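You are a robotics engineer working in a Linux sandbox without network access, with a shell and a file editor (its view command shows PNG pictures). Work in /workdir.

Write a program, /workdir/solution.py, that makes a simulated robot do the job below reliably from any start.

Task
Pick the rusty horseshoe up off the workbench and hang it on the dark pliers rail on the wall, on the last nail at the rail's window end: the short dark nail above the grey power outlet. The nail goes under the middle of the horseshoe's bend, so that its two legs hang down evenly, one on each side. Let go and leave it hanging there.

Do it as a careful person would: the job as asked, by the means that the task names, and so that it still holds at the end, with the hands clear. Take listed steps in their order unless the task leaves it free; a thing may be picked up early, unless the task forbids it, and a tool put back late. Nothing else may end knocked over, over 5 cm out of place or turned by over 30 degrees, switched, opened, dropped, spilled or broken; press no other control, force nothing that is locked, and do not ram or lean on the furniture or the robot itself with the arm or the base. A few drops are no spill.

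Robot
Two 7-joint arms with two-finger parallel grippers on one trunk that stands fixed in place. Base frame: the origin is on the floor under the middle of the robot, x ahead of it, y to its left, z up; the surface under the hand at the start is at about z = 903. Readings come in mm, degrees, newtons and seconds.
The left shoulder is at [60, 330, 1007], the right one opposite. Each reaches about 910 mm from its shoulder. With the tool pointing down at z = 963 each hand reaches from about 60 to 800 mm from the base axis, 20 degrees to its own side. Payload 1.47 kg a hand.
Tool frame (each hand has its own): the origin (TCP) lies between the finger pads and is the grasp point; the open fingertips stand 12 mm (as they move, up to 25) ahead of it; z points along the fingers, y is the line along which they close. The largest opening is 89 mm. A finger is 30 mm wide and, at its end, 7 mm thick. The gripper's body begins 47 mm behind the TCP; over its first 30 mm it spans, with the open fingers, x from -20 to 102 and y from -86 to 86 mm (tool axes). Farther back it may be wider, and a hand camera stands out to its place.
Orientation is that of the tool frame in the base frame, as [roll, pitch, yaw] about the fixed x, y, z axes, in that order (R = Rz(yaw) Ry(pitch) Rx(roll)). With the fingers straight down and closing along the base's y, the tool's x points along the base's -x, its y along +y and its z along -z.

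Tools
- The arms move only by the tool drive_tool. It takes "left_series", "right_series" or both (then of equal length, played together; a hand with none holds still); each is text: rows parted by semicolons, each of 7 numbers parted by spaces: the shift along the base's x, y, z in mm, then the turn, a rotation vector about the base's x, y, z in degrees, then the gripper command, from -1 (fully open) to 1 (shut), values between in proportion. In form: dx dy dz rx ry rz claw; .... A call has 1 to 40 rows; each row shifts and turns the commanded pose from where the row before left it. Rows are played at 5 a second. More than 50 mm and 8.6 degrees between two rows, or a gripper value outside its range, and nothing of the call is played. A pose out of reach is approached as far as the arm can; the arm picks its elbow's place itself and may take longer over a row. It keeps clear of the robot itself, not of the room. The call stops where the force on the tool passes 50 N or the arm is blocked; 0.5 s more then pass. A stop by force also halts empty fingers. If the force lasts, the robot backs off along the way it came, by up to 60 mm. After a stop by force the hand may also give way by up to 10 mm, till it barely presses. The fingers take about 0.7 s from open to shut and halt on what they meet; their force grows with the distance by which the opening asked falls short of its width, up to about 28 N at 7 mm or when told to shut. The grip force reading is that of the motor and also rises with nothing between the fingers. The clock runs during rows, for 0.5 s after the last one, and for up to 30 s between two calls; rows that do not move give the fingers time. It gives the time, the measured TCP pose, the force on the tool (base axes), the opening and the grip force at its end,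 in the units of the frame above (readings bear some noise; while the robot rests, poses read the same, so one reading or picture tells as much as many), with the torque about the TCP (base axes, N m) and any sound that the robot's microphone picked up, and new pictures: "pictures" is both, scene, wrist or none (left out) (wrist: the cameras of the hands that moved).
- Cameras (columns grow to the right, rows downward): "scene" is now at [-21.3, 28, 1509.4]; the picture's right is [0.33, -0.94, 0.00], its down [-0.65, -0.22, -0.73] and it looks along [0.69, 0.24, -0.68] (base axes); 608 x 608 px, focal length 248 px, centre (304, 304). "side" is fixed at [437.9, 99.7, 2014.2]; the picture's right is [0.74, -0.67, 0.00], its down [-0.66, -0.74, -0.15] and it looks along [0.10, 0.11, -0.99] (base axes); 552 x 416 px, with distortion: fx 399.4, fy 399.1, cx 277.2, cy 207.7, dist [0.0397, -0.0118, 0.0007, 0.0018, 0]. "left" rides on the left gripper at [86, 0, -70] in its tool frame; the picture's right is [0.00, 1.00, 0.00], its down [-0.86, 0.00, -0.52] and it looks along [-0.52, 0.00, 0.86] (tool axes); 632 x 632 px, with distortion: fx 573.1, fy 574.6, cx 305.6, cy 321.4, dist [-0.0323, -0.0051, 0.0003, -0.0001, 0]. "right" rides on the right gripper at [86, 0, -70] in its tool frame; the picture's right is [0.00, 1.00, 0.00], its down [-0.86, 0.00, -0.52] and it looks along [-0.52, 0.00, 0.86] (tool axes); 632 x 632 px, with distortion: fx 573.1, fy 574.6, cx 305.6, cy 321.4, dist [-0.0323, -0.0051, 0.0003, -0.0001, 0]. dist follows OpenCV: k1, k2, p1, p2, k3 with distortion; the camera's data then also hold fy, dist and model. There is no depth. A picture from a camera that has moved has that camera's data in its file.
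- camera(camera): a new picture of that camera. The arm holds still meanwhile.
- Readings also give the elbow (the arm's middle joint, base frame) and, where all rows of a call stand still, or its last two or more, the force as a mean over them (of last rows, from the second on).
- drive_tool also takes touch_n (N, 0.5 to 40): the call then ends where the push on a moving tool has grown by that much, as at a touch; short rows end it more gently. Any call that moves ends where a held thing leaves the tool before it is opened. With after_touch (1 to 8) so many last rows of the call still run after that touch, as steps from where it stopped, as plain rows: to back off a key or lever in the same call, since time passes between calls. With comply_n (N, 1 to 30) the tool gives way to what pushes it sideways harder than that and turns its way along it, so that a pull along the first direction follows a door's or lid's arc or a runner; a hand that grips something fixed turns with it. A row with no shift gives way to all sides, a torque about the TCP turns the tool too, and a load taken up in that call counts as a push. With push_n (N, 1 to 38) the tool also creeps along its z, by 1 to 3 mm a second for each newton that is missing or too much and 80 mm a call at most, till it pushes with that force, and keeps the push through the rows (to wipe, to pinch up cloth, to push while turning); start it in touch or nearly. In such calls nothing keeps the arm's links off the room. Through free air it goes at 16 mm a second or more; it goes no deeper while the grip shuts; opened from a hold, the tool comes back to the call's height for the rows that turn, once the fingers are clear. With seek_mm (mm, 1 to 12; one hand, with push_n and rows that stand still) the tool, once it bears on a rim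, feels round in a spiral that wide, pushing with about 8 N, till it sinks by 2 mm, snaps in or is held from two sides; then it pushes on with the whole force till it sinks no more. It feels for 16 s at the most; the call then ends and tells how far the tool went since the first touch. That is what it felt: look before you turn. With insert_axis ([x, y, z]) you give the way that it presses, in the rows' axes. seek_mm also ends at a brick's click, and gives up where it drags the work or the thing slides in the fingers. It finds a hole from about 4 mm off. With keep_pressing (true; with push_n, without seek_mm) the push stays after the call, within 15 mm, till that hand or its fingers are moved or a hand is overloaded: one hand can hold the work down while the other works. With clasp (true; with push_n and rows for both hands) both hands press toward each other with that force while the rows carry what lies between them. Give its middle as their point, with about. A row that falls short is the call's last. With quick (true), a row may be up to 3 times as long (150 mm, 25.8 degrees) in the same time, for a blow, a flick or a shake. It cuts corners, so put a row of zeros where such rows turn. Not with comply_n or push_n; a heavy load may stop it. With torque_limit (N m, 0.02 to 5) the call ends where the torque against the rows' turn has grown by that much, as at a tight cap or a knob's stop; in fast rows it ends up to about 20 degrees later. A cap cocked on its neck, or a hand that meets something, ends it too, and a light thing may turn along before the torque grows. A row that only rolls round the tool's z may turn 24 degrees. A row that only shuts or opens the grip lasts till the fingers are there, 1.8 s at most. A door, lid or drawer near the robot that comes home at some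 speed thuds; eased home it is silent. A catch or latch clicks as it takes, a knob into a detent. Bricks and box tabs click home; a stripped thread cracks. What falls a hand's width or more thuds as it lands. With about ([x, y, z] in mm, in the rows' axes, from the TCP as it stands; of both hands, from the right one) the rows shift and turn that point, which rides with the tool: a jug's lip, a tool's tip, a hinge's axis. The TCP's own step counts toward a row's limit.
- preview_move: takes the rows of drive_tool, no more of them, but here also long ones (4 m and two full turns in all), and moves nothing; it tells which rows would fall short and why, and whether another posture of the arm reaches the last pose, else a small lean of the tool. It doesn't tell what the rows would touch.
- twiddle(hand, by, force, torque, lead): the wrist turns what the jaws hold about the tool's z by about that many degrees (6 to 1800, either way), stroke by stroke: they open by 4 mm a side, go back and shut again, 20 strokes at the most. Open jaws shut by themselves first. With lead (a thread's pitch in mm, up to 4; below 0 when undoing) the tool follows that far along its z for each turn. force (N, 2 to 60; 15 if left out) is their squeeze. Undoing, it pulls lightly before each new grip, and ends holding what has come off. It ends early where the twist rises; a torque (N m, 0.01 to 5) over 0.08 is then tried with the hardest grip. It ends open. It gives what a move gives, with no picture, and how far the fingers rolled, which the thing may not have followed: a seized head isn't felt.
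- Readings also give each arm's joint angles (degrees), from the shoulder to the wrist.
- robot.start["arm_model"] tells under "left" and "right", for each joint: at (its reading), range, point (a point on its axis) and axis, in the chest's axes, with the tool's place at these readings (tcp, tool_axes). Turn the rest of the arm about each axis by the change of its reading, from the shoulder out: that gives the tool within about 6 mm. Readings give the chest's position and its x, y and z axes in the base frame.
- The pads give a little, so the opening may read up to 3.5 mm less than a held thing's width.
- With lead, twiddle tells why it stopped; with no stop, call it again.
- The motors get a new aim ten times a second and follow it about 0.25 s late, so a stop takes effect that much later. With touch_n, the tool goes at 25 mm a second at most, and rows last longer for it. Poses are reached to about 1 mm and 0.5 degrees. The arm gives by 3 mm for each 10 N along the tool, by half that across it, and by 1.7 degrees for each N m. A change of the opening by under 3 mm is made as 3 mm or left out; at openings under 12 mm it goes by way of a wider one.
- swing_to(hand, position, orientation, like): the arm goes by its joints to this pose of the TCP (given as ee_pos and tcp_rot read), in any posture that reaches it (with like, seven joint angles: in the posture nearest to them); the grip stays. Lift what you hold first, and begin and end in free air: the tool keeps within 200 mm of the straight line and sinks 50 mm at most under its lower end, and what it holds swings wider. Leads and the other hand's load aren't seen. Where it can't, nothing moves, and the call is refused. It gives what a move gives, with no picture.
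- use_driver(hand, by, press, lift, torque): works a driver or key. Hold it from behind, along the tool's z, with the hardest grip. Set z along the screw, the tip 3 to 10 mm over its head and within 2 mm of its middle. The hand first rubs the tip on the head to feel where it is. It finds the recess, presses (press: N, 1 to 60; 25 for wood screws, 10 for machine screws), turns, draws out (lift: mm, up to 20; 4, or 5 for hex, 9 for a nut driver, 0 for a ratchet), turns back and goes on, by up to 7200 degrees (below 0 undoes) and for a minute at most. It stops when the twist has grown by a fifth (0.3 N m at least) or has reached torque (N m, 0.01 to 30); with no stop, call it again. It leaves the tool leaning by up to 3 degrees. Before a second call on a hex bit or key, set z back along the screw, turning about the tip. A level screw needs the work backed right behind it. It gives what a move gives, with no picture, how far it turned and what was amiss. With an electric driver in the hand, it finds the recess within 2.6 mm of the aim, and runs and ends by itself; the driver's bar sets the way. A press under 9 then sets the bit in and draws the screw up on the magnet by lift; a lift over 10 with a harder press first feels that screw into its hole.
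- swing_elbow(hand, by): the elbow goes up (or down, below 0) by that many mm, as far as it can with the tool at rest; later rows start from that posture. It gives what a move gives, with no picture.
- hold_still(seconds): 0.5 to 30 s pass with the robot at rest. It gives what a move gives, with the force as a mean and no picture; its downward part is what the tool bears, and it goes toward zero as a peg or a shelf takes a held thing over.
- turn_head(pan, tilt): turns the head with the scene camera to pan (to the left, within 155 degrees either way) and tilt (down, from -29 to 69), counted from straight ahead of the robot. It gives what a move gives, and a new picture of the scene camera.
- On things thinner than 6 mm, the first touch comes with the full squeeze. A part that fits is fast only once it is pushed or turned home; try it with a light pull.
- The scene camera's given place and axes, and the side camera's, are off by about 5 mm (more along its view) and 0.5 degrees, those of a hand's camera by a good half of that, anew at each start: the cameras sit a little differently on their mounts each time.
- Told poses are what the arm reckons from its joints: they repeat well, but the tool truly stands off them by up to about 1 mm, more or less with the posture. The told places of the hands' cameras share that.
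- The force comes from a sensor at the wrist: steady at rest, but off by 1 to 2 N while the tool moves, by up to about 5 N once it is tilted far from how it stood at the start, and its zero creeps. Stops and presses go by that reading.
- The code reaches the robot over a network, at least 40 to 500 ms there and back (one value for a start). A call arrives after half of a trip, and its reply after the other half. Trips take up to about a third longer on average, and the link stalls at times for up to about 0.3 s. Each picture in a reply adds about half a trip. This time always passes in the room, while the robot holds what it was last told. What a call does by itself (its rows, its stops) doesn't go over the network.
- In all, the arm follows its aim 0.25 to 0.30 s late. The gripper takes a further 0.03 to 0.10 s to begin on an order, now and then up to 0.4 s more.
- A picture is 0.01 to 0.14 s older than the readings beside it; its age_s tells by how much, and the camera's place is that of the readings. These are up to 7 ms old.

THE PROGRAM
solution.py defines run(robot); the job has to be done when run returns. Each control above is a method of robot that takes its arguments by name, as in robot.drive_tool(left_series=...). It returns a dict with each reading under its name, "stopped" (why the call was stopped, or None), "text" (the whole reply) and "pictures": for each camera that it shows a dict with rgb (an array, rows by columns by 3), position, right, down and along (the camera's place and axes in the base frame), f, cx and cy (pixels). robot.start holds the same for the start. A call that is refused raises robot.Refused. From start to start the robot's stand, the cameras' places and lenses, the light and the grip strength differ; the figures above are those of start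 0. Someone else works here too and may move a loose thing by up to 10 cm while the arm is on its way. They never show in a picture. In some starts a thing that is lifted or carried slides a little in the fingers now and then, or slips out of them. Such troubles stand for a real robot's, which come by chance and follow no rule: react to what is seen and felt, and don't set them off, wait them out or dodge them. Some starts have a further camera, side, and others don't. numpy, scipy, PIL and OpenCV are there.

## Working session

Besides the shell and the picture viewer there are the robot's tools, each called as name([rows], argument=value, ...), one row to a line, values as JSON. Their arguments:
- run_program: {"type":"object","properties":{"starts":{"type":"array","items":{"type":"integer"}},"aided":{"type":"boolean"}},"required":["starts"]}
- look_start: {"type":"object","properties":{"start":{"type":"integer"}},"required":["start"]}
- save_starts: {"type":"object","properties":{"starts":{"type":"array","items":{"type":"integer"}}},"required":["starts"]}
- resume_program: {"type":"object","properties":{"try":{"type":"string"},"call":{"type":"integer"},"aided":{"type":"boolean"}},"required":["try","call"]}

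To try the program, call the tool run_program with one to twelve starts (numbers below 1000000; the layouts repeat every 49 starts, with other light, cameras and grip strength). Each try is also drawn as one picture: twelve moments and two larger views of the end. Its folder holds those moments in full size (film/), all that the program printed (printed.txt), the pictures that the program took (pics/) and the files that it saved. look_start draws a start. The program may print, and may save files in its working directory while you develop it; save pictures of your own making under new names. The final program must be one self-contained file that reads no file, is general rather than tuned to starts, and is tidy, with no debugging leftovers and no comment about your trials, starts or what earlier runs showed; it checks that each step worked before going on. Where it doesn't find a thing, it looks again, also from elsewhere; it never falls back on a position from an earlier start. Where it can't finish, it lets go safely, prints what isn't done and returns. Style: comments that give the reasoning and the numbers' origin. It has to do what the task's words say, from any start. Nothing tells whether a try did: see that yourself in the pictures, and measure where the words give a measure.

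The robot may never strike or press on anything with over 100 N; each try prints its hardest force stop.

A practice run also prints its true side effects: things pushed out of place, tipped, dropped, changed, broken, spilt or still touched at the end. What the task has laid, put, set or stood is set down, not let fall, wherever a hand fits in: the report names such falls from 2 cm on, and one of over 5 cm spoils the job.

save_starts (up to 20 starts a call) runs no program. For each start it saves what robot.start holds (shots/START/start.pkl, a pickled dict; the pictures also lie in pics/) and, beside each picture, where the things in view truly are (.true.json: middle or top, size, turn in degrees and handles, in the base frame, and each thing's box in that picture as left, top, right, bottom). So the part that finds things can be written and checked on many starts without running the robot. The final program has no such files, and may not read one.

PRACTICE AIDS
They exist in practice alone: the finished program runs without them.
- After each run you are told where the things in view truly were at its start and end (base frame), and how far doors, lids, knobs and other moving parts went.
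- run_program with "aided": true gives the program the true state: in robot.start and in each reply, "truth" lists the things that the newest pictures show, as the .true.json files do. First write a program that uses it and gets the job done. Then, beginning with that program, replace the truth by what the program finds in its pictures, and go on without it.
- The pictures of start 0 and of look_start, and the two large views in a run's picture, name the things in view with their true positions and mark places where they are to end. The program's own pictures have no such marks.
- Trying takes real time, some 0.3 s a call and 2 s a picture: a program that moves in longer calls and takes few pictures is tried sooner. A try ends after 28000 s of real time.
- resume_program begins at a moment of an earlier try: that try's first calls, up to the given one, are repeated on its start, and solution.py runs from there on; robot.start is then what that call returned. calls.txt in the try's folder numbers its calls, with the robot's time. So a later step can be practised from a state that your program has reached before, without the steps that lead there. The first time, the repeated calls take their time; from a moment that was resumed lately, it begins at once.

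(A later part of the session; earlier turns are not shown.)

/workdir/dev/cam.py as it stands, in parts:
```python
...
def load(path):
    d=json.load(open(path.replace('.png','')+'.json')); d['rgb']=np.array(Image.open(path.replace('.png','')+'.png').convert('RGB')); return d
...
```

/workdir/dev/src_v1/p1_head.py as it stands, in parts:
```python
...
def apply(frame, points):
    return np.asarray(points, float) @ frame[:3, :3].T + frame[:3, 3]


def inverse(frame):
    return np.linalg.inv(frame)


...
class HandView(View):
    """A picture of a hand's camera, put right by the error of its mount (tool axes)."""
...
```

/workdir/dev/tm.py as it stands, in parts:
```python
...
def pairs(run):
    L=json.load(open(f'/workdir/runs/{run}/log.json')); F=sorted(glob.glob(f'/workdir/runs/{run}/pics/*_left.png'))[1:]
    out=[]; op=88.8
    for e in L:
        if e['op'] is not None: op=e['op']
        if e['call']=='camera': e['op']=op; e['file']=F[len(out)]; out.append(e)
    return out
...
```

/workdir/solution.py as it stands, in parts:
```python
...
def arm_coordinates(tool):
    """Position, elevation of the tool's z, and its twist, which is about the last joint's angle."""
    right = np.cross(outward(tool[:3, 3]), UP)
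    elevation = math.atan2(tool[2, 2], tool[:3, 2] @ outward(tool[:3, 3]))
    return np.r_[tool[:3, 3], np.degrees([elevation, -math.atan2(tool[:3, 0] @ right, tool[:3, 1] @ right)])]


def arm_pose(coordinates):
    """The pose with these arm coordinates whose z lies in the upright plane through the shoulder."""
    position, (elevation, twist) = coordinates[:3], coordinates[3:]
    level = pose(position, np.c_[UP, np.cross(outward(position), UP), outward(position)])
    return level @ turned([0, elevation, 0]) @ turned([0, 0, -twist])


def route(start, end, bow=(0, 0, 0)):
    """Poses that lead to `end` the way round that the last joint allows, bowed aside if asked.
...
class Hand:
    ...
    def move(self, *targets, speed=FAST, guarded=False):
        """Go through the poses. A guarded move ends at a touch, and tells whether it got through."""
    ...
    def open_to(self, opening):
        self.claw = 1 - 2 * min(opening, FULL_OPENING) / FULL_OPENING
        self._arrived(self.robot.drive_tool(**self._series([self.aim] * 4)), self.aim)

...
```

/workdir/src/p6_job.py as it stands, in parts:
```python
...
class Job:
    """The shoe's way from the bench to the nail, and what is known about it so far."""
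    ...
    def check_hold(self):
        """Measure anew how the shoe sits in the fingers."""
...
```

```bash
cd /workdir; cat src/p5_hand.py src/p6_job.py
```

```text
# ---------------------------------------------------------------------------------------------
# Moving

FAST, SLOW, GENTLE = 200.0, 50.0, 15.0  # mm/s: in free air, near things, and into a touch
CARRYING_Z = BENCH_Z + 135  # here a level shoe in the fingers passes over the jars
FREE_AIR_Z = BENCH_Z + 260  # here the whole hand is over the ball, the tallest thing about
TOUCH = 4.0  # N: twice what the force reading is off while the tool moves


def moved(frame, shift):
    return pose(shift) @ frame


def drawn_back(tool, distance):
    return tool @ pose([0, 0, -distance])


def outward(position):
    """The level direction from the left shoulder to a place."""
    return unit((position - SHOULDER) * [1, 1, 0])


def within_reach(position, least, most, height):
    """A place at this height, shifted along the way from the shoulder till its distance is in a range."""
    reach = np.clip(math.dist(position[:2], SHOULDER[:2]), least, most)
    return np.r_[(SHOULDER + reach * outward(position))[:2], height]


def arm_coordinates(tool):
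    """Position, elevation of the tool's z, and its twist, which is about the last joint's angle."""
    right = np.cross(outward(tool[:3, 3]), UP)
    elevation = math.atan2(tool[2, 2], tool[:3, 2] @ outward(tool[:3, 3]))
    return np.r_[tool[:3, 3], np.degrees([elevation, -math.atan2(tool[:3, 0] @ right, tool[:3, 1] @ right)])]


def arm_pose(coordinates):
    """The pose with these arm coordinates whose z lies in the upright plane through the shoulder."""
    position, (elevation, twist) = coordinates[:3], coordinates[3:]
    level = pose(position, np.c_[UP, np.cross(outward(position), UP), outward(position)])
    return level @ turned([0, elevation, 0]) @ turned([0, 0, -twist])


def route(start, end, bow=(0, 0, 0)):
    """Poses that lead to `end` the way round that the last joint allows, bowed aside if asked.

    On the way the tool points within the arm's plane, so the wrist straightens without flipping over.
    """
    first, last = arm_coordinates(start), arm_coordinates(end)
    return [arm_pose(first + share * (last - first) + math.sin(math.pi * share) * np.r_[bow, 0, 0])
            for share in np.arange(1, 5) / 5] + [end]


def eased(corners, speed):
    """Poses for the rows of a path, which starts and ends softly so as not to jolt what is held."""
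    steps = [step_between(*leg) for leg in zip(corners, corners[1:])]
    # Rows come five a second. A degree counts as 5 mm, so FAST keeps within a row's 50 mm and 8.6 degrees.
    rows = np.cumsum([0] + [max(np.linalg.norm(step[:3]), 5 * np.linalg.norm(step[3:]), 0.01) * 5 / speed
                            for step in steps])
    count = math.ceil(rows[-1]) + 2
    pace = np.minimum(np.arange(1, count + 1), np.arange(count, 0, -1)).clip(max=3)
    progress = np.interp(pace.cumsum() / pace.sum() * rows[-1], rows, np.arange(len(corners)))
    legs = progress.astype(int).clip(max=len(steps) - 1)
    return corners[:1] + [stepped(corners[leg], steps[leg] * (done - leg)) for leg, done in zip(legs, progress)]


class Hand:
    """One arm with its gripper and camera."""

    def __init__(self, robot, side):
        self.robot, self.side = robot, side
        self.mount_error = np.zeros(3)
        self.claw = -1.0
        self._read(robot.start)
        self.aim = self.pose  # rows count from the pose last asked for, not from the measured one

    def _read(self, reply):
        axes = Rotation.from_euler("xyz", reply[f"{self.side}_tcp_rot"], degrees=True).as_matrix()
        self.pose = pose(reply[f"{self.side}_ee_pos"], axes)
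        self.opening = reply[f"{self.side}_opening"]

    def _series(self, poses):
        rows = (np.r_[step_between(*leg), self.claw] for leg in zip(poses, poses[1:]))
        return {f"{self.side}_series": "; ".join(" ".join(f"{value:.3f}" for value in row) for row in rows)}

    def _arrived(self, reply, target):
        self._read(reply)
        shift, turn = apart(self.pose, target)
        arrived = not reply["stopped"] and shift < 5 and turn < 3
        self.aim = target if arrived else self.pose  # the robot too goes on from where it stopped
        return arrived

    def move(self, *targets, speed=FAST, guarded=False):
        """Go through the poses. A guarded move ends at a touch, and tells whether it got through."""
        path = eased([self.aim, *targets], speed)
        for first in range(0, len(path) - 1, 40):
            part = path[first:first + 41]
            reply = self.robot.drive_tool(**self._series(part), **({"touch_n": TOUCH} if guarded else {}))
            if not self._arrived(reply, part[-1]):
                if guarded and reply["stopped"]:
                    return False
                raise Setback(reply["stopped"] or "a pose was out of reach")
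        return True

    def swing(self, target):
        """Go to a pose through free air, into the posture with the elbow up and the wrist not flipped."""
        angles = Rotation.from_matrix(target[:3, :3]).as_euler("xyz", degrees=True)
        elevation, twist = arm_coordinates(target)[3:]
        reply = self.robot.swing_to(hand=self.side, position=target[:3, 3].tolist(), orientation=angles.tolist(),
                                    like=[0, 0, 0, 110, 0, -30 - elevation, twist])
        if not self._arrived(reply, target):
            raise Setback(reply["stopped"] or "a pose was out of reach")

    def reaches(self, *targets):
        return "fall short" not in self.robot.preview_move(**self._series([self.aim, *targets]))["text"]

    def open_to(self, opening):
        self.claw = 1 - 2 * min(opening, FULL_OPENING) / FULL_OPENING
        self._arrived(self.robot.drive_tool(**self._series([self.aim] * 4)), self.aim)

    def picture(self):
        return self.robot.camera(camera=self.side)["pictures"][self.side]

    def view(self, picture=None):
        return HandView(picture or self.picture(), self.opening, self.mount_error).without_fingers()

    def pictures_from(self, targets):
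        pictures = []
        for target in targets:
            self.move(target)
            pictures.append(self.picture())
        return pictures

    def views_from(self, targets):
        return [self.view(picture) for picture in self.pictures_from(targets)]


# ---------------------------------------------------------------------------------------------
# Grips

STRADDLE = BAND_WIDTH + 16.0  # the opening that passes the band with 8 mm to spare on each side


def grip_on(piece, way=1, lean=0):
    """The tool pose, in the shoe's frame, that pinches a piece with the tips level with its back face.

    A leaning tool reaches farther; it pinches with the pads' corner on the side away from the camera.
    """
    along = way * PIECE_WAYS[piece]
    tips = pose(PIECE_MIDDLES[piece] - UP * THICKNESS / 2, np.c_[along, np.cross(-UP, along), -UP])
    return tips @ turned([0, lean, 0]) @ pose([-PAD_EDGES[0, 0, 0] if lean else 0, 0, -FINGERTIP])


# The upright piece on the left. Fingers there pass under the rail, however deep the shoe sits in them.
HANGING_PIECE = 1
HANGING_GRIP = grip_on(HANGING_PIECE)
# Any of these will do to shift the shoe to a better place; the best balanced come first.
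SHIFTING_GRIPS = [grip_on(piece, way, lean) for lean in (0, 30, 45) for piece, way in (
    (3, 1), (3, -1), (4, 1), (4, -1), (2, 1), (2, -1), (5, 1), (5, -1), (1, 1), (6, -1))]


def obstructed(tool, points):
    """Whether the gripper would meet some of the points on its way along its z to this pose."""
    x, y, z = apply(inverse(tool), points).T
    ends = (abs(x) < 17) & (abs(y) < STRADDLE / 2 + 9) & (z < FINGERTIP)
    knuckles = (abs(x) < 22) & (abs(y) < STRADDLE / 2 + 35) & (z < FINGERTIP - 17)
    body = (x > -45) & (x < 112) & (abs(y) < 94) & (z < -39)  # as described, with 8 mm to spare
    return np.count_nonzero(ends | knuckles | body) > 15  # a few may be false matches


def off_the_shoe(points, shoe):
    """The points that aren't on the shoe's band."""
    middle_line = np.linspace(BAND[:-1], BAND[1:], 8).reshape(-1, 3)
    gaps = (apply(inverse(shoe), points)[:, None] - middle_line) * [1, 1, 0.8]
    return points[np.linalg.norm(gaps, axis=2).min(1, initial=np.inf) > BAND_WIDTH / 2 + 6]


def room_around(places, points):
    """For each place, the level distance to the tenth nearest point, which discounts false matches."""
    return spatial.cKDTree(points[:, :2]).query(np.asarray(places)[:, :2], [10])[0][:, 0]


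# ---------------------------------------------------------------------------------------------
# The job

def close_ups(frame, eyes):
    """Level tool poses with the camera at these places of a wall frame, looking down and to the left."""
    return [frame @ pose(eye, grip_on(2)[:3, :3]) @ pose(-CAMERA_AT) for eye in eyes]


def locate_nail(hand):
    """A wall frame at the head of the last nail, at that end of the rail which is over the outlet."""
    for y in hand.pose[1, 3] + np.array([0, -150, 150, -300, 300]):
        # The camera lies on its side, so that the rail runs between the fingers and not behind them.
        places = [aimed_camera([430, y, z], [1430, y, z - 150], [0, 1, 0]) for z in (1330, 1220)]
        hand.swing(places[0])
        overview = hand.pictures_from(places)
        views = [hand.view(picture) for picture in overview]
        for wall, way in rail_ends(find_bolts(views)):
            outlet = outlet_under(views, wall)
            if outlet is None or abs(outlet) > 70:
                continue
            wall = wall @ pose([outlet, 0, 0])
            # From above and from the window's side the head stands out against plain wood.
            places = close_ups(wall, [(20, 60, 172), (57, 95, 162), (97, 60, 157)])
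            in_front = moved(places[0], 150 * wall[:3, 2])
            hand.swing(in_front)
            close = hand.pictures_from(places)
            hand.move(in_front)
            hand.mount_error = find_mount_error(overview + close)
            heads = find_nail_heads([hand.view(picture) for picture in close], wall)
            last = max(heads, key=lambda head: way * head[0], default=None)
            if last is not None and abs(last[0]) < 40:  # within the outlet's width
                return wall @ pose(last)
    raise GiveUp("the nail over the outlet wasn't found")


def over_bench(spot):
    """The tool pose that looks at a spot of the bench from 370 mm up, which shows 400 mm square."""
    return aimed_camera(within_reach(spot, 330, 560, BENCH_Z + 370), [spot[0], spot[1], BENCH_Z], -outward(spot))


def seen_again(views, shoe):
    shoe = best_fit(views, [shoe])
    if shoe is None:
        raise Setback("the shoe is no longer where it was")
    return shoe


class Job:
    """The shoe's way from the bench to the nail, and what is known about it so far."""

    # The head stands 22 mm out from the rail's bolts. With the shoe's middle 8 mm behind it, its front
    # face is well past the head and its back is still clear of the lamp beside the nail.
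    BEHIND_HEAD = 8.0
    RAISE = 10.0  # held this much higher, the bend clears the head, and the fingers the rail, by 7 mm
    # How far the tool points above level. At the nail more would lean the shoe against the lamp.
    CARRYING_PITCH, HANGING_PITCH = 7.0, 3.0

    def __init__(self, hand, nail):
        self.hand, self.nail = hand, nail
        self.held = None  # the shoe's pose in the tool frame, while it is in the fingers
        self.last_place = None  # where the shoe was last seen or felt
        self.first_place = None  # where it was first seen
        self.lay_at = None  # its pose when it was last taken from the bench
        self.clutter = None  # points on the things round that place
        self.blocked = []  # tool poses at which the fingers didn't get round the band
        self.among_things = False  # whether the hand has left the free air over the bench

    def attempt(self):
        """Go on from wherever the shoe is. True once it is seen to hang well."""
        self.withdraw()
        if self.last_place is not None and apply(inverse(self.nail), self.last_place)[2] < 80:
            shoe = self.look_at_nail()
            if shoe is not None:
                if self.hangs_well(shoe):
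                    return True
                print("The horseshoe hangs askew; setting it right.")
                self.take_from_nail(shoe)
                self.hang()
                return False
            self.withdraw()
        shoe, points = self.search_bench()
        grip = self.choose_grip(shoe, points)
        self.take_from_bench(shoe, grip)
        if grip is HANGING_GRIP:  # in any other grip it is put in a better place as the hand withdraws
            self.stand_up()
            self.carry_to_nail()
            self.hang()
        return False

    # Finding and taking the shoe

    def search_bench(self):
        """The shoe's pose, and points on the things round it."""
        hand = self.hand
        spots = [apply(self.nail, [across, 0, out]) for out in (500, 290, 80) for across in (0, 250, -250)]
        if self.last_place is not None:
            spots = sorted(spots + [self.last_place], key=lambda spot: math.dist(spot[:2], self.last_place[:2]))
        for spot in spots:
            hand.swing(over_bench(spot))
            view = hand.view()
            shoe = best_fit([view], shoe_guesses(view))
            if shoe is None:
                continue
            # Three views in an L give its tilt, and the depth of edges that run any way.
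            corner = over_bench(shoe[:3, 3] + 60 * outward(shoe[:3, 3]))
            right, down = 55 * CAMERA_AXES[:2]
            views = hand.views_from([corner @ pose(-right), corner, corner @ pose(down)])
            shoe = best_fit(views, [shoe] + shoe_guesses(views[1]))
            if shoe is None:
                continue
            points = np.r_[edge_points(views[1], views[0]), edge_points(views[1], views[2])]
            points = off_the_shoe(points[points[:, 2] > BENCH_Z + 12], shoe)  # lower ones may be mere marks
            self.last_place = shoe[:3, 3]
            if self.first_place is None:
                self.first_place, self.clutter = shoe[:3, 3], points
            return shoe, points
        raise GiveUp("the horseshoe wasn't found within reach")

    def choose_grip(self, shoe, points):
        """The grip for hanging if there is room and reach for it, else one to shift the shoe with."""
        # A plain wall shows no edges. Take it to stand out as far as the outlet, 40 mm behind the head.
        heights = np.arange(BENCH_Z + 60 - self.nail[2, 3], 0, 5)
        points = np.r_[points, plane_grid(self.nail, np.arange(-500, 500, 5), heights, -40).reshape(-1, 3)]
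        for grip in [HANGING_GRIP] + SHIFTING_GRIPS:
            tool = shoe @ grip
            if (all(max(apart(tool, other)) > 10 for other in self.blocked)
                    and not obstructed(tool, points) and self.can_work_at(tool)):
                return grip
        raise GiveUp("the horseshoe lies where the fingers can't get at it")

    def can_work_at(self, tool):
        """Whether the arm gets down to a pose on the bench and up again, with a little to spare."""
        return abs(arm_coordinates(tool)[4]) < 165 and self.hand.reaches(
            *route(self.hand.aim, drawn_back(tool, 110)), moved(tool, 10 * outward(tool[:3, 3])), moved(tool, 40 * UP))

    def take_from_bench(self, shoe, grip):
        """Come down in stages, each with a look in case the shoe has been moved, and pinch it."""
        hand = self.hand
        self.among_things = True
        hand.move(*route(hand.aim, drawn_back(shoe @ grip, 110)))
        far = hand.view()
        shoe = seen_again([far], shoe)
        hand.open_to(STRADDLE)
        hand.move(drawn_back(shoe @ grip, 40))
        near = hand.view()
        self.lay_at = seen_again([far, near], seen_again([near], shoe))
        self.close_on(self.lay_at, grip)

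    def close_on(self, shoe, grip):
        """Feel forward till the tips meet the bench or are just past the band, and pinch it."""
        hand, tool = self.hand, shoe @ grip
        hand.move(drawn_back(tool, -3), speed=GENTLE, guarded=True)
        if apply(inverse(tool), hand.pose[:3, 3])[2] > -3:
            hand.open_to(0)
            pinched = best_fit([hand.view()], [shoe], ON_BENCH) if self.feels_band() else None
            if pinched is not None:
                self.held = inverse(hand.pose) @ pinched
                return
        self.blocked.append(tool)
        raise Setback("the fingers didn't get round the band")

    def feels_band(self):
        return -6 < self.hand.opening - BAND_WIDTH < 3  # it reads less with the band between the knuckles

    def check_hold(self):
        """Measure anew how the shoe sits in the fingers."""
        if not self.feels_band():
            raise Setback("the shoe slipped out")
        view = self.hand.view()
        pinch = drawn_back(view.tool, THICKNESS / 2 - FINGERTIP)
        # It may have slid along the fingers or swung between the pads; a fit draws in from about 4 mm.
        guesses = [pinch @ pose([0, 0, slide]) @ turned([0, swing, 0]) @ inverse(pinch) @ view.tool @ self.held
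                   for slide in (-12, -8, -4, 0, 4) for swing in (-15, 0, 15)]
        shoe = best_fit([view], guesses, IN_FINGERS, pinch)
        if shoe is None:
            raise Setback("the shoe doesn't sit in the fingers as it should")
        self.held = inverse(view.tool) @ shoe

    def depth(self):
        """How much deeper than in a fresh pinch the shoe sits in the hanging grip."""
        return FINGERTIP - THICKNESS / 2 - apply(self.held, PIECE_MIDDLES[HANGING_PIECE])[2]

    # Hanging it

    def stand_up(self):
        """Tip the shoe upright, low over its own place.

        Lying flat, it is held only by friction on 4 mm of its sides. Upright, under a tool that
        points a little upward, its band lies on the inner finger and its weight keeps it there.
        """
        hand = self.hand
        lifted = moved(hand.aim, 35 * UP)
        # Nearer than 385 mm the elbow would fold shut; lower, the wrist would hang among the things.
        place = within_reach(lifted[:3, 3], 385, 520, BENCH_Z + 235)
        upright = arm_pose(np.r_[place, self.CARRYING_PITCH, arm_coordinates(lifted)[4]])
        hand.move(lifted, *route(lifted, upright, bow=30 * UP))  # the bow lets the legs swing under
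        self.check_hold()
        tilt = math.degrees(math.acos(-self.held[2, 2]))
        if self.depth() < -3.5 or tilt > 8:
            raise Setback("the shoe has slid too far out of the fingers to be carried")

    def holding_at(self, above, out, pitch=HANGING_PITCH):
        """The tool pose that holds the shoe this far above and in front of its place on the nail.

        The shoe is upright, or leans as much as it takes for the tool to point up by `pitch`. Its
        right side is turned 2 degrees off the wall, which gives the lamp back what the lean takes.
        """
        seat = self.nail @ pose([0, above, out - self.BEHIND_HEAD]) @ turned([0, -2, 0])
        tool = pose(-SEAT) @ inverse(self.held)
        lean = max(pitch - math.degrees(math.asin(tool[1, 2])), 0)
        return seat @ turned([lean, 0, 0]) @ tool

    def off_nail(self):
        """How far the held shoe is to the right of, above and in front of its place on the nail."""
        return apply(inverse(self.nail) @ self.hand.pose @ self.held, SEAT) + [0, 0, self.BEHIND_HEAD]

    def carry_to_nail(self):
        hand = self.hand
        on_the_way = arm_coordinates(self.holding_at(self.RAISE, 190, self.CARRYING_PITCH))
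        hand.move(*route(hand.aim, arm_pose(on_the_way), bow=20 * UP),
                  self.holding_at(self.RAISE, 35 + self.depth(), self.CARRYING_PITCH))

    def hang(self):
        """Pass the bend over the nail's head and lower it.

        Let go only when the shoe is felt to bear on something, and seen to be at the nail's very place.
        """
        hand = self.hand
        self.check_hold()
        for _ in range(4):
            way_in = [self.holding_at(self.RAISE, out) for out in (np.clip(self.off_nail()[2], 0, 20), 0)]
            touched = not hand.move(*way_in, self.holding_at(-6, 0), speed=GENTLE, guarded=True)
            self.check_hold()
            across, above, out = self.off_nail()
            if touched and abs(across) < 2.5 and abs(above) < 4.5 and out < 3:
                self.let_go(-6 * UP)  # the band rested on the inner finger, which now sinks away from it
                return
            hand.move(self.holding_at(self.RAISE, max(out, 0) + 3), speed=GENTLE)
        hand.move(self.holding_at(self.RAISE, 35 + self.depth()), speed=GENTLE, guarded=True)
        raise Setback("the nail wasn't felt under the bend")

    def look_at_nail(self):
        """The shoe's pose if it is on the nail, by whatever part of its band."""
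        places = close_ups(self.nail, [(40, 45, 170), (95, 70, 160)])
        self.hand.swing(moved(places[0], 150 * self.nail[:3, 2]))
        self.among_things = True
        seated = self.nail @ pose(-SEAT - [0, 0, self.BEHIND_HEAD])
        guesses = [seated @ turned(angle * UP) for angle in range(-72, 73, 12)]
        return best_fit(self.hand.views_from(places), guesses)

    def hangs_well(self, shoe):
        shoe = inverse(self.nail) @ shoe
        across, above, out = apply(shoe, SEAT)
        # A nail 3 mm off the middle turns the shoe by 4.5 degrees, and its legs' ends differ by 6 mm.
        uneven = math.degrees(math.atan2(shoe[0, 1], shoe[1, 1]))
        return abs(across) < 3 and abs(uneven) < 4.5 and abs(above) < 4 and out < -THICKNESS / 2

    def take_from_nail(self, shoe):
        self.hand.open_to(STRADDLE)
        self.hand.move(drawn_back(shoe @ HANGING_GRIP, 40), speed=SLOW)
        self.close_on(shoe, HANGING_GRIP)

    # Letting go and getting clear

    def let_go(self, aside=(0, 0, 0)):
        hand = self.hand
        self.last_place, self.held = (hand.pose @ self.held)[:3, 3], None
        hand.open_to(BAND_WIDTH + 14)
        free = moved(hand.aim, aside)
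        hand.move(free, drawn_back(free, 75), speed=SLOW)  # the fingers may reach 50 mm through the shoe

    def put_down(self, place):
        tool = place @ inverse(self.held)
        tool = moved(tool, max(BENCH_Z - apply(tool, [0, 0, FINGERTIP])[2], 0) * UP)  # the tips may touch first
        self.hand.move(moved(tool, 25 * UP), speed=SLOW)
        self.hand.move(moved(tool, -6 * UP), speed=GENTLE, guarded=True)
        self.let_go()

    def good_place(self):
        """A pose on the clearest spot near the shoe's first place, from which it can be taken for hanging."""
        # Only spots farther from the robot are sure to be on the bench.
        spots = plane_grid(pose(self.first_place), np.arange(0, 81, 10), np.arange(-60, 61, 10)).reshape(-1, 3)
        spot = spots[room_around(spots, self.clutter).clip(max=SHOE_RADIUS + 30).argmax()]
        places = [pose([spot[0], spot[1], BENCH_Z + THICKNESS / 2]) @ turned(angle * UP) for angle in range(0, 360, 20)]
        for place in sorted(places, key=lambda place: abs(arm_coordinates(place @ inverse(self.held))[4])):
            tools = place @ inverse(self.held), place @ HANGING_GRIP
            if (abs(arm_coordinates(tools[1])[4]) < 150 and self.can_work_at(tools[0])
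                    and not any(obstructed(tool, self.clutter) for tool in tools)):
                return place
        return self.lay_at  # back where it was taken from

    def cleared(self, height):
        """The present aim, taken up to a height and drawn in from the wall without a turn."""
        position = self.hand.aim[:3, 3]
        return pose(within_reach(position, 330, 500, max(height, position[2])), self.hand.aim[:3, :3])

    def withdraw(self):
        """Bring the hand back to the free air, open. A shoe that it still holds is put on the bench first."""
        hand = self.hand
        if not self.among_things:
            return
        if self.held is not None:
            hand.open_to(0)  # after a loss the fingers need a moment to tell
            self.last_place = (hand.pose @ self.held)[:3, 3]
            if self.feels_band():
                hand.move(self.cleared(CARRYING_Z))
                place = self.good_place()
                hand.move(*route(hand.aim, moved(place @ inverse(self.held), 110 * UP)))
                self.put_down(place)
            self.held = None
        if hand.claw == 1 and hand.opening > 3:  # shut on something that isn't the band
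            hand.open_to(hand.opening + 12)
        hand.move(drawn_back(hand.aim, 30), speed=SLOW)
        hand.move(self.cleared(FREE_AIR_Z))
        hand.open_to(FULL_OPENING)
        self.among_things = False


def run(robot):
    job = None
    try:
        idle = Hand(robot, "right")  # it waits before its own shoulder, out of the left arm's way
        idle.move(pose([300, -280, idle.pose[2, 3]], idle.pose[:3, :3]))
        hand = Hand(robot, "left")
        job = Job(hand, locate_nail(hand))
        for _ in range(25):
            try:
                if job.attempt():
                    print("The horseshoe hangs evenly on the nail.")
                    break
            except (Setback, robot.Refused) as setback:
                print(f"Setback: {setback}.")
        else:
            raise GiveUp("too many setbacks")
    except (GiveUp, Setback, robot.Refused) as reason:
        print(f"Not done: the horseshoe isn't seen to hang evenly on the nail: {reason}.")
    if job is not None:
        try:
            job.withdraw()
        except (Setback, robot.Refused) as reason:
            print(f"The hand couldn't get clear: {reason}.")
```

```bash
cd /workdir; ls; ls runs; cat dev/trace.py dev/tm.py dev/log.py dev/common.py dev/mont.py; cat dev/tn2.py dev/tn3.py
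```

```text
dev
pics
runs
shots
solution.py
src
start0
003_start4
004_start0
005_start0
006_start1
006_start10
006_start11
006_start12
006_start2
006_start3
006_start4
006_start5
006_start6
006_start7
006_start8
006_start9
007_start8
008_start11
009_start8
010_start4
011_start11
011_start12
011_start2
011_start3
011_start5
011_start7
011_start8
012_start0
013_start0
013_start1
013_start2
014_start0
014_start1
014_start2
014_start4
015_start0
015_start1
016_start0
016_start2
016_start3
016_start4
016_start5
016_start7
017_start0
017_start2
017_start4
017_start5
017_start7
018_start5
019_start0
019_start2
019_start3
019_start4
019_start7
019_start8


class _Traced:
    def __init__(s, r): s._r = r; s.Refused = r.Refused; s.start = r.start; s.n = 0; s.L=[]
    def __getattr__(s, name):
        f = getattr(s._r, name)
        def g(**k):
            import sys, json
            s.n += 1
            fr = sys._getframe(1); names = []
            while fr: 
                if fr.f_code.co_name not in ('move','run','attempt','_inner','<module>','open_to','picture','view','pictures_from','views_from','<genexpr>','<listcomp>'): names.append(fr.f_code.co_name)
                if fr.f_code.co_name in ('attempt','run'): break
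                fr = fr.f_back
            r = f(**k)
            e = dict(n=s.n, call=name, where='<'.join(names[:2]), t=r.get('time_s'), p=r.get('left_ee_pos'), rot=r.get('left_tcp_rot'), F=r.get('left_wrist_force'), op=r.get('left_opening'), q=r.get('left_joint angles'), stopped=r.get('stopped'),
                     h=next((t for t in r.get('truth') or [] if t['name'] == 'horseshoe'), None))
            if name=='camera': e['cam']=[float(x) for x in r['pictures'][k['camera']]['position']]
            s.L.append(e); json.dump(s.L, open('log.json', 'w'))
            return r
        return g
_inner = run
def run(robot):
    np.set_printoptions(precision=1, suppress=True, linewidth=200)
    ch = Job.check_hold
    if 'TRUE_HOLD' in globals():
        def ch(self):
            if not self.feels_band(): raise Setback('slipped out')
            v = self.hand.view(); h = T.L[-1]['h']
            if h is None: raise Setback('not in view')
            self.held = pose(apply(inverse(v.tool), h['centre']) + [0, -0.6, 0], inverse(HANGING_GRIP)[:3, :3])
    def check(self):
        ch(self); print(f'   [{T.n}] hold: depth {self.depth():.1f} tilt {math.degrees(math.acos(-self.held[2,2])):.1f} off', self.off_nail())
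    Job.check_hold = check
    hw = Job.hangs_well
    def hangs(self, shoe):
        s = inverse(self.nail) @ shoe; print(f'   [{T.n}] hangs', apply(s, SEAT), round(math.degrees(math.atan2(s[0, 1], s[1, 1])), 1)); return hw(self, shoe)
    Job.hangs_well = hangs
    cg = Job.choose_grip
    def choose(self, shoe, points):
        print(f'   [{T.n}] shoe at', shoe[:3, 3], 'yaw', round(math.degrees(math.atan2(shoe[1, 1], shoe[0, 1]))), 'tilt', round(math.degrees(math.acos(min(1,shoe[2, 2])))), end=' ')
        g = cg(self, shoe, points); print('grip', 'hang' if g is HANGING_GRIP else [x is g for x in SHIFTING_GRIPS].index(True)); return g
    Job.choose_grip = choose
    T = _Traced(robot)
    _inner(T)
exec(open('/workdir/dev/common.py').read())
import json
def pairs(run):
    L=json.load(open(f'/workdir/runs/{run}/log.json')); F=sorted(glob.glob(f'/workdir/runs/{run}/pics/*_left.png'))[1:]
    out=[]; op=88.8
    for e in L:
        if e['op'] is not None: op=e['op']
        if e['call']=='camera': e['op']=op; e['file']=F[len(out)]; out.append(e)
    return out
if __name__=='__main__':
  for run in sys.argv[1:]:
    P=pairs(run); N=[e for e in P if e['where'].startswith('locate_nail')][-5:]
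    m=find_mount_error([load(e['file']) for e in N]); print(run,'mount',m, 'from close only',find_mount_error([load(e['file']) for e in N[2:]]),'bench',find_mount_error([load(e['file']) for e in P if e['where'].startswith('search')][:4]))
    for e in [e for e in P if e['where'].startswith(('search','take_from_bench','close_on'))][:7]:
        v=HandView(load(e['file']),e['op'],m).without_fingers(); T=tpose(e['h'])
        f=fit_shoe([v],fit_shoe([v],T).pose); d=f.pose[:3,3]-T[:3,3]
        print('   ',e['where'][:16],round(f.support,2),'err',d,'in tool',d@v.tool[:3,:3],'dist',round(np.linalg.norm(v.eye-T[:3,3])))
import json,sys,numpy as np
from scipy.spatial.transform import Rotation as R
np.set_printoptions(precision=1,suppress=True,linewidth=220)
L=json.load(open(f'/workdir/runs/{sys.argv[1]}/log.json')); a=int(sys.argv[2]) if len(sys.argv)>2 else 0; b=int(sys.argv[3]) if len(sys.argv)>3 else 9999
for e in L:
    if not a<=e['n']<=b or e['call']=='preview_move': continue
    if e['p'] is not None: p=np.array(e['p']); M=R.from_euler('xyz',e['rot'],degrees=True).as_matrix()
    if e['call']=='camera':
        h=e['h']
        if h: print(e['n'],'   see',np.array(h['centre']),'in tool',(np.array(h['centre'])-p)@M,'tilt',h.get('tilt'),'yaw',h.get('yaw'))
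    else: print(e['n'],e['where'],e['t'],p,'el %.1f'%np.degrees(np.arcsin(M[2,2])),'F',e['F'],'op',e['op'],(e['stopped'] or '')[:60])
import sys,time,glob; sys.path.insert(0,'/workdir/dev')
from data import *
from PIL import Image
exec(''.join(open(f).read() for f in sorted(glob.glob('/workdir/src/p*.py'))))
np.set_printoptions(precision=1,suppress=True,linewidth=200)
def rel(A,B): return step_between(A,B).round(1)
def tpose(h):
    y=math.radians(h['yaw']); w=np.array([math.cos(y),math.sin(y),0]); return pose(h['centre'],np.c_[np.cross(w,UP),w,UP])
def hv(e,m=np.zeros(3)): return HandView(load(e['file']),e['open'],m)
def draw(v,rgb,shoe,col=(0,255,0)):
    im=np.ascontiguousarray((255*(rgb/255.)**0.7).astype(np.uint8))
    for p in v.project(edge_evidence(v,shoe)[0]): cv2.circle(im,tuple(p.round().astype(int).tolist()),2,col,-1)
    im[np.isnan(v.colour[...,0])]//=2
    return im
import sys
from PIL import Image
out,cols,size=sys.argv[1],int(sys.argv[2]),int(sys.argv[3]); fs=sys.argv[4:]
rows=-(-len(fs)//cols); W=Image.new('RGB',(cols*size,rows*size))
for i,f in enumerate(fs):
    im=Image.open(f).convert('RGB'); k=size/max(im.size); W.paste(im.resize((int(im.size[0]*k),int(im.size[1]*k)),Image.LANCZOS),((i%cols)*size,(i//cols)*size))
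W.save(out)
exec(open('/workdir/dev/common.py').read())
import json
def lefts(run): return sorted(glob.glob(f'/workdir/runs/{run}/pics/*_left.png'))[1:]
def analyse(run):
    F=lefts(run); st=int(run.split('start')[1]); ny=[250,150,200][st%3]
    k=0
    while True:
        ov=[load(f) for f in F[k:k+2]]
        if abs(ov[0]['position'][2]-1330)>3: break
        k+=2
        views=[HandView(p,88.8,np.zeros(3)).without_fingers() for p in ov]
        bolts=find_bolts(views); print(run,'overview y',round(ov[0]['position'][1]),'bolts',len(bolts))
        for wall,way in rail_ends(bolts):
            o=outlet_under(views,wall); 
            if o is None or abs(o)>70: continue
            wall=wall@pose([o,0,0]); close=[load(f) for f in F[k:k+3]]; k+=3
            m=find_mount_error(ov+close)
            heads=find_nail_heads([HandView(p,88.8,m).without_fingers() for p in close],wall)
            print('    wall',wall[:3,3]-[0,ny,0],'yaw',round(math.degrees(math.atan2(wall[1,2],-wall[0,2])),1),'mount',m,'heads',[apply(wall,h)-[872.3,ny,1214.5] for h in heads])
if __name__=='__main__':
    for run in sys.argv[1:]: analyse(run)
__name__='x'
exec(open('/workdir/dev/tm.py').read())
ims=[]
for run in sys.argv[1:]:
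    st=int(run.split('start')[1]); ny=[250,150,200][st%3]
    P=pairs(run); N=[e for e in P if e['where'].startswith('locate_nail')][-5:]
    m=find_mount_error([load(e['file']) for e in N]); row=[]
    V=[HandView(load(e['file']),88.8,m) for e in N[2:]]
    wall=pose([894,ny+14,1214.5],np.array([[0,-1,0],[0,0,1],[-1,0,0.]]).T)
    H=[apply(wall,h) for h in find_nail_heads(V,wall)]; print(run,[h-[872.3,ny,1214.5] for h in H])
    for e,v in zip(N[2:],V):
        rgb=load(e['file'])['rgb']; c=v.project(np.array([872.3,ny,1214.5])); x,y=c.round().astype(int)
        im=(255*(rgb/255.)**0.6).astype(np.uint8)[y-50:y+50,x-50:x+50]; im=cv2.resize(im,None,fx=4,fy=4,interpolation=cv2.INTER_CUBIC)
        for p,col in [(np.array([872.3,ny,1214.5]),(0,255,0))]+[(h,(255,0,0)) for h in H]:
            for w in ring(16):
                q=(v.project(p+[0,4*w[0],4*w[1]])-[x-50,y-50]+0.5)*4; cv2.circle(im,tuple(q.round().astype(int).tolist()),1,col,-1)
        row.append(im)
    ims.append(np.hstack(row))
Image.fromarray(np.vstack(ims)).save('/workdir/dev/m.png')
```

```bash
cd /workdir; cat > dev/hold.py <<'E'
__name__='x'
exec(open('/workdir/dev/tm.py').read())
for run in sys.argv[1:]:
    print(run)
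    for e in pairs(run):
        if e['where'].startswith(('ch<','check','close_on')) and e['h']:
            v=HandView(load(e['file']),e['op'],np.zeros(3)); h=e['h']
            print('  ',e['n'],e['where'],e['file'][-12:-9],'op',e['op'],'in tool',apply(inverse(v.tool),h['centre']),'el %.0f'%math.degrees(math.asin(v.tool[2,2])),'tilt',h.get('tilt'),'yaw',h.get('yaw'))
E
python3 dev/hold.py 018_start5 019_start0 019_start2 019_start4 019_start7 019_start8 | head -80; python3 -c "
import json
L=json.load(open('/workdir/runs/019_start0/log.json'))
print([e['h'] for e in L if e['h']][-3])"; cat runs/019_start0/printed.txt
```

```text
018_start5
   44 close_on<take_from_bench 054 op 19.9 in tool [ 6.8 55.8 20.8] el -90 tilt 0 yaw -90.0
   46 ch<check 057 op 19.9 in tool [ 7.8 55.4 20.6] el 7 tilt 97 yaw -118.0
   48 ch<check 059 op 19.9 in tool [ 8.1 55.6 20.4] el 7 tilt 97 yaw -175.0
   50 ch<check 062 op 19.9 in tool [ 8.  56.  20.5] el 3 tilt 93 yaw -171.0
019_start0
   31 close_on<take_from_bench 038 op 20.0 in tool [ 7.1 55.1 21.2] el -90 tilt 0 yaw -90.0
   53 close_on<take_from_bench 066 op 20.0 in tool [ 6.9 54.8 21.2] el -90 tilt 0 yaw -90.0
   75 close_on<take_from_bench 094 op 20.0 in tool [ 6.6 55.5 21.4] el -90 tilt 0 yaw -89.0
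   77 ch<check 096 op 20.0 in tool [ 7.7 55.1 21.7] el 7 tilt 97 yaw -110.0
   79 ch<check 099 op 20.0 in tool [ 6.6 55.2 17.3] el 7 tilt 99 yaw -180.0
   81 ch<check 101 op 20.0 in tool [ 6.2 54.6 17.3] el 3 tilt 95 yaw -179.0
019_start2
   31 close_on<take_from_bench 038 op 19.9 in tool [ 9.5 56.3 20.8] el -90 tilt 0 yaw -90.0
   33 ch<check 041 op 19.9 in tool [10.  55.5 21.8] el 7 tilt 97 yaw -118.0
   35 ch<check 043 op 19.9 in tool [ 9.6 56.5 21.5] el 7 tilt 97 yaw -178.0
   37 ch<check 046 op 19.9 in tool [ 9.7 56.3 21.1] el 3 tilt 93 yaw -179.0
019_start4
   31 close_on<take_from_bench 037 op 20.0 in tool [ 8.2 54.6 21.2] el -90 tilt 0 yaw -90.0
   33 ch<check 040 op 20.0 in tool [ 5.4 55.2 25.2] el 7 tilt 97 yaw -124.0
   61 close_on<take_from_bench 074 op 20.0 in tool [ 8.  55.6 21.2] el -90 tilt 0 yaw -31.0
   83 close_on<take_from_bench 100 op 20.0 in tool [ 8.5 55.3 21.6] el -90 tilt 0 yaw -31.0
   85 ch<check 102 op 20.0 in tool [ 8.2 54.1 22.3] el 7 tilt 97 yaw -163.0
   87 ch<check 105 op 20.0 in tool [ 7.9 55.4 22.8] el 7 tilt 97 yaw -176.0
   89 ch<check 107 op 20.0 in tool [ 8.1 55.1 22.7] el 3 tilt 94 yaw -177.0
019_start7
   31 close_on<take_from_bench 038 op 20.0 in tool [ 6.4 55.5 21.1] el -90 tilt 0 yaw -90.0
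   33 ch<check 041 op 20.0 in tool [ 7.4 54.9 21.6] el 7 tilt 98 yaw -126.0
   35 ch<check 043 op 20.0 in tool [ 8.  55.6 21.9] el 7 tilt 97 yaw -179.0
   37 ch<check 046 op 20.0 in tool [ 8.3 55.  21.5] el 4 tilt 94 yaw -180.0
019_start8
   31 close_on<take_from_bench 038 op 19.9 in tool [ 7.5 56.8 21.5] el -90 tilt 0 yaw -90.0
   33 ch<check 041 op 19.9 in tool [ 7.1 56.6 25.7] el 7 tilt 98 yaw -116.0
   61 close_on<take_from_bench 076 op 19.9 in tool [ 6.1 55.9 22.2] el -90 tilt 0 yaw -31.0
   83 close_on<take_from_bench 103 op 19.9 in tool [ 6.4 56.1 22.4] el -89 tilt 0 yaw -33.0
   85 ch<check 105 op 19.9 in tool [ 5.6 56.3 25.5] el 7 tilt 92 yaw -113.0
   113 close_on<take_from_bench 138 op 19.9 in tool [ 6.5 55.6 22.4] el -89 tilt 0 yaw -30.0
   115 ch<check 141 op 19.9 in tool [ 6.  57.  21.2] el 7 tilt 97 yaw -137.0
   117 ch<check 143 op 19.9 in tool [ 5.2 56.5 18.6] el 7 tilt 98 yaw -178.0
   119 ch<check 145 op 19.9 in tool [ 5.  56.5 18.5] el 3 tilt 94 yaw -178.0
{'name': 'horseshoe', 'centre': [877.0, 250.0, 1171.0], 'size': [131.0, 132.0, 8.0], 'yaw': 21.0, 'tilt': 90, 'foot_top_z': [1105.0, 1237.0]}
   [22] shoe at [364.6 196.8 908. ] yaw -90 tilt 1 grip hang
Setback: stopped in row 6 (left hand): the held thing left the tool; the commanded pose is now the measured one.
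   [44] shoe at [381.2 195.3 907.6] yaw -90 tilt 1 grip hang
Setback: stopped in row 5 (left hand): the held thing left the tool; the commanded pose is now the measured one.
   [66] shoe at [386.2 196.7 908.5] yaw -89 tilt 1 grip hang
   [77] hold: depth -0.2 tilt 0.0 off [ 108.5 -109.4  434.6]
   [79] hold: depth 4.2 tilt 0.0 off [-0.   8.6 39.2]
   [81] hold: depth 4.2 tilt 0.0 off [-1.1 -1.6  1. ]
   [91] hangs [-0.7 -0.8 -5.7] -0.6
The horseshoe hangs evenly on the nail.
```

```bash
cd /workdir; R=runs; python3 dev/mont.py dev/m.png 3 500 $R/019_start0/pics/096_left.png $R/019_start0/pics/099_left.png $R/019_start0/pics/101_left.png $R/019_start8/pics/141_left.png $R/019_start8/pics/143_left.png $R/019_start8/pics/145_left.png
```

```text
(no output)
```

View /workdir/dev/m.png

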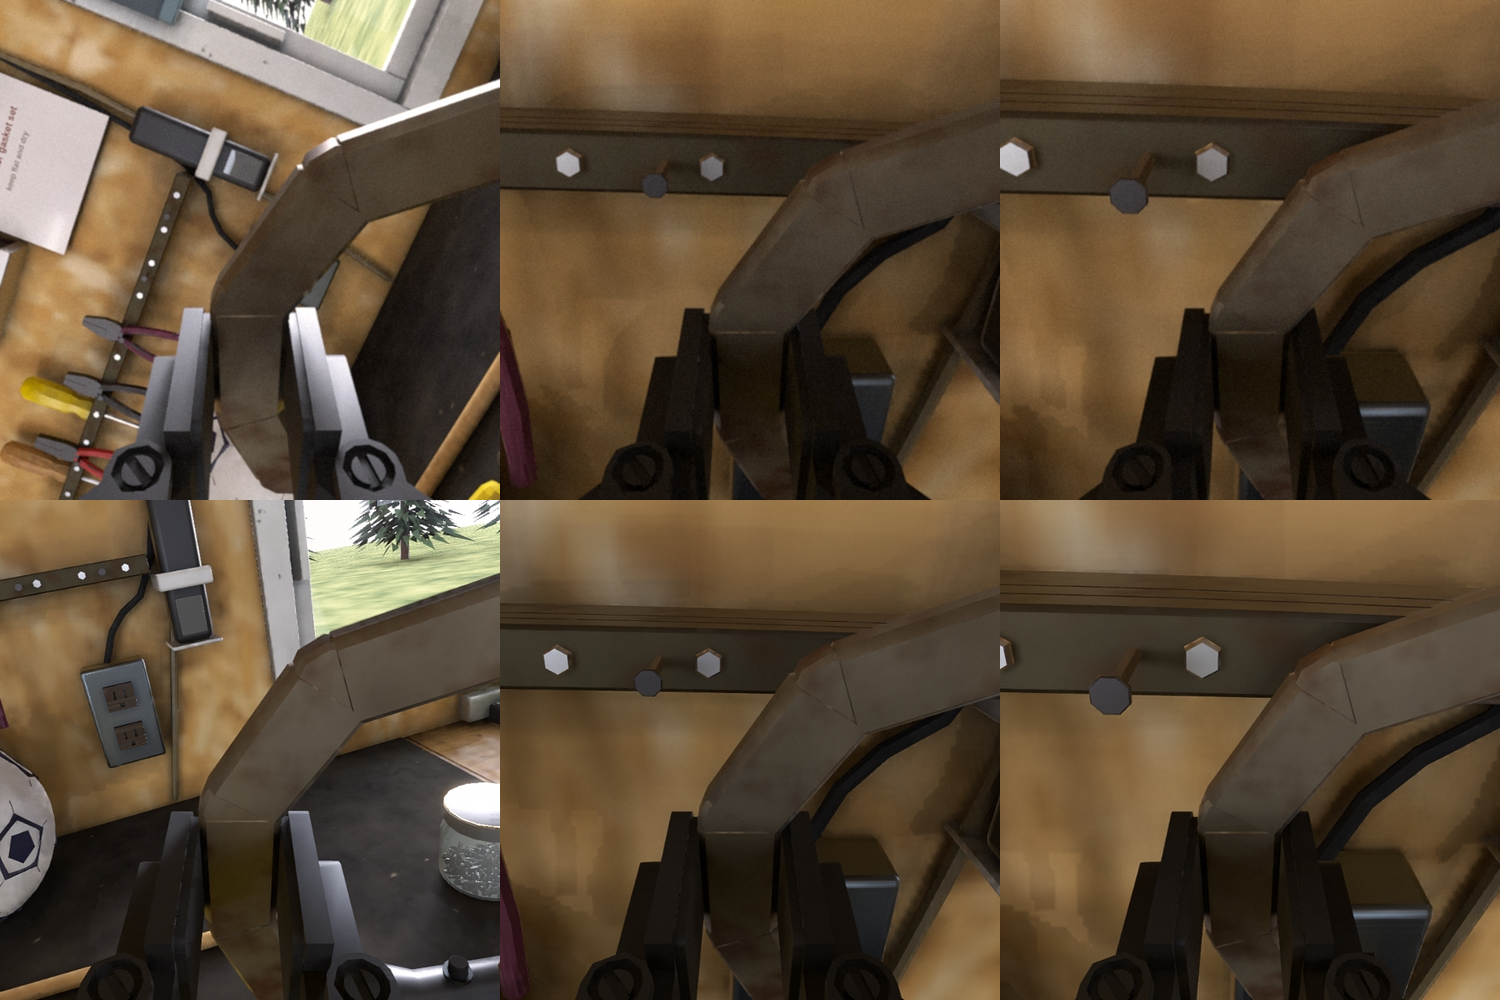

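```bash
cd /workdir; cat > dev/deep.py <<'E'

TRUE_HOLD = 1
_su = Job.stand_up
def su(self):
    _su(self)
    hand = self.hand; a = hand.aim; c = arm_coordinates(a); c[3] = 50; c[2] += 60
    hand.move(*route(a, arm_pose(c)))
    hand.open_to(23); hand.open_to(0)
    hand.move(*route(hand.aim, a))
    print('deep: opening', hand.opening)
    self.check_hold()
Job.stand_up = su
E
sed -i 's/abs(above) < 4 and out/abs(above) < 8 and out/; s/for _ in range(25):/for _ in range(8):/' src/p6_job.py
cat src/p*.py dev/deep.py dev/trace.py > solution.py
```

```text
(no output)
```

run_program(starts=[2], aided=true)

```text
start 2: the program ran to its end; ended at 148 s after 80 calls; force stops 0; side effects: none; picture: runs/020_start2/film.png
truly, at the start (base frame, mm): horseshoe middle [365.0, 148.0, 907.0], turned -90.0 degrees; pincers nail top [884.0, 200.0, 1215.0], turned -90.0 degrees; rivet box middle [344.0, -17.0, 922.0], turned -94.0 degrees; jar lid middle [558.0, -141.0, 999.0], turned -90.0 degrees; rubber glove middle [382.0, 350.0, 915.0]; flashlight button middle [534.0, 55.0, 953.0], slid to -0.0 (shut 0.0, open 3.0); flashlight middle [526.0, 22.0, 927.0], turned -104.0 degrees; jar middle [558.0, -141.0, 953.0], turned -90.0 degrees; jar lid middle [638.0, -66.0, 974.0], turned -90.0 degrees
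truly, at the end (base frame, mm): horseshoe middle [423.0, 150.0, 907.0], turned -31.0 degrees; pincers nail top [884.0, 200.0, 1215.0], turned -90.0 degrees; flashlight button middle [534.0, 55.0, 953.0], slid to -0.0 (shut 0.0, open 3.0); rubber glove middle [382.0, 350.0, 915.0]; flashlight middle [526.0, 22.0, 927.0], turned -104.0 degrees; rivet box middle [344.0, -17.0, 922.0], turned -94.0 degrees; rubber glove middle [602.0, 379.0, 916.0]; jar lid middle [638.0, -66.0, 974.0], turned -90.0 degrees; jar lid middle [558.0, -141.0, 999.0], turned -90.0 degrees; wooden dowel middle [688.0, 396.0, 909.0], turned -94.0 degrees; jar middle [638.0, -66.0, 940.0], turned -90.0 degrees; jar middle [558.0, -141.0, 953.0], turned -90.0 degrees; started nail middle [556.0, -400.0, 969.0], slid to 0.0 (shut 0.0, open 22.0)
truly, parts that move: flashlight button slides from 0 (shut) to 3 (open) mm: -0 at the start, -0 to -0 on the way, -0 at the end; purple pliers jaw turns from 0 (shut) to 28 (open) degrees: 0 at the start, 0 to 0 on the way, 0 at the end; third grey pliers jaw turns from 0 (shut) to 28 (open) degrees: 0 at the start, 0 to 0 on the way, 0 at the end; started nail slides from 0 (shut) to 22 (open) mm: 0 at the start, 0 to 0 on the way, 0 at the end
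   [22] shoe at [365.  148.5 907.4] yaw -90 tilt 1 grip hang
   [33] hold: depth -4.5 tilt 0.0 off [119.3 -98.7 464.7]
Setback: the shoe has slid too far out of the fingers to be carried.
   [52] shoe at [425.5 148.6 907.6] yaw -30 tilt 0 grip hang
   [63] hold: depth -0.1 tilt 0.0 off [ 67.8 -33.6 443.2]
Setback: stopped in row 8 (left hand): the arm was blocked (forearm on something outside); the commanded pose is now the measured one.
Setback: a pose was out of reach.
Setback: a pose was out of reach.
Setback: a pose was out of reach.
Setback: a pose was out of reach.
Setback: a pose was out of reach.
Setback: a pose was out of reach.
Not done: the horseshoe isn't seen to hang evenly on the nail: too many setbacks.
The hand couldn't get clear: a pose was out of reach.
```

```bash
cd /workdir; python3 dev/log.py 020_start2 60 80
```

```text
60 close_on<take_from_bench 106.7 [443.9 202.1 928.3] el -89.3 F [1.1, 1.1, 2.5] op 19.9 
61    see [425. 149. 907.] in tool [ 8.2 55.6 21.7] tilt 0 yaw -31.0
62 stand_up<su 111.3 [ 442.8  201.7 1137.6] el 7.0 F [0.1, -2.1, -4.0] op 19.9 
63    see [ 446.  141. 1139.] in tool [ 8.2 56.  22.3] tilt 97 yaw -138.0
64 su 116.8 [ 443.   200.3 1187.5] el 43.4 F [1.0, -2.6, -4.0] op 19.9 stopped in row 8 (left hand): the arm was blocked (forearm o
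65 withdraw 118.3 [ 442.8  200.4 1187.1] el 43.5 F [1.2, -2.2, -3.9] op 19.9 
66 withdraw 119.8 [ 442.8  200.3 1187.2] el 43.5 F [1.2, -2.5, -4.2] op 19.9 
68 withdraw 125.1 [ 442.8  201.7 1038.4] el -89.8 F [0.3, 0.4, -2.6] op 19.9 
69 put_down<withdraw 128.2 [443.1 203.  953.1] el -89.9 F [-0.1, 0.1, -2.6] op 19.9 
70 put_down<withdraw 131.1 [443.4 202.1 934.3] el -89.8 F [0.0, 0.4, -2.7] op 19.9 stopped in row 10 (left hand): the force on the tool changed
71 let_go<put_down 132.8 [443.4 202.2 934.5] el -89.8 F [-0.1, 0.5, 0.1] op 33.6 
72 let_go<put_down 135.7 [ 443.   201.8 1010.1] el -89.8 F [-0.1, 0.2, 0.2] op 33.6 
73 withdraw 137.8 [ 443.   201.9 1039.8] el -89.8 F [0.1, 0.5, 0.2] op 33.6 
74 withdraw 139.7 [ 442.   202.7 1123.5] el -89.3 F [-0.4, 0.2, 0.4] op 33.6 
75 withdraw 141.0 [ 441.   202.4 1126.2] el -88.7 F [-0.3, 0.1, -0.2] op 33.6 
76 withdraw 142.4 [ 440.4  203.  1131.5] el -87.9 F [-0.4, -0.1, -0.1] op 33.6 
77 withdraw 143.7 [ 440.3  203.2 1134.3] el -87.6 F [0.2, 0.0, -0.1] op 33.6 
78 withdraw 144.9 [ 439.   204.1 1138.5] el -86.8 F [-0.3, 0.1, 0.5] op 33.6 
79 withdraw 146.3 [ 437.7  203.7 1142.3] el -86.1 F [-0.2, 0.0, 0.0] op 33.6 
80 withdraw 147.6 [ 437.4  204.6 1146.2] el -86.2 F [-0.2, -0.3, 0.2] op 33.6 
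```

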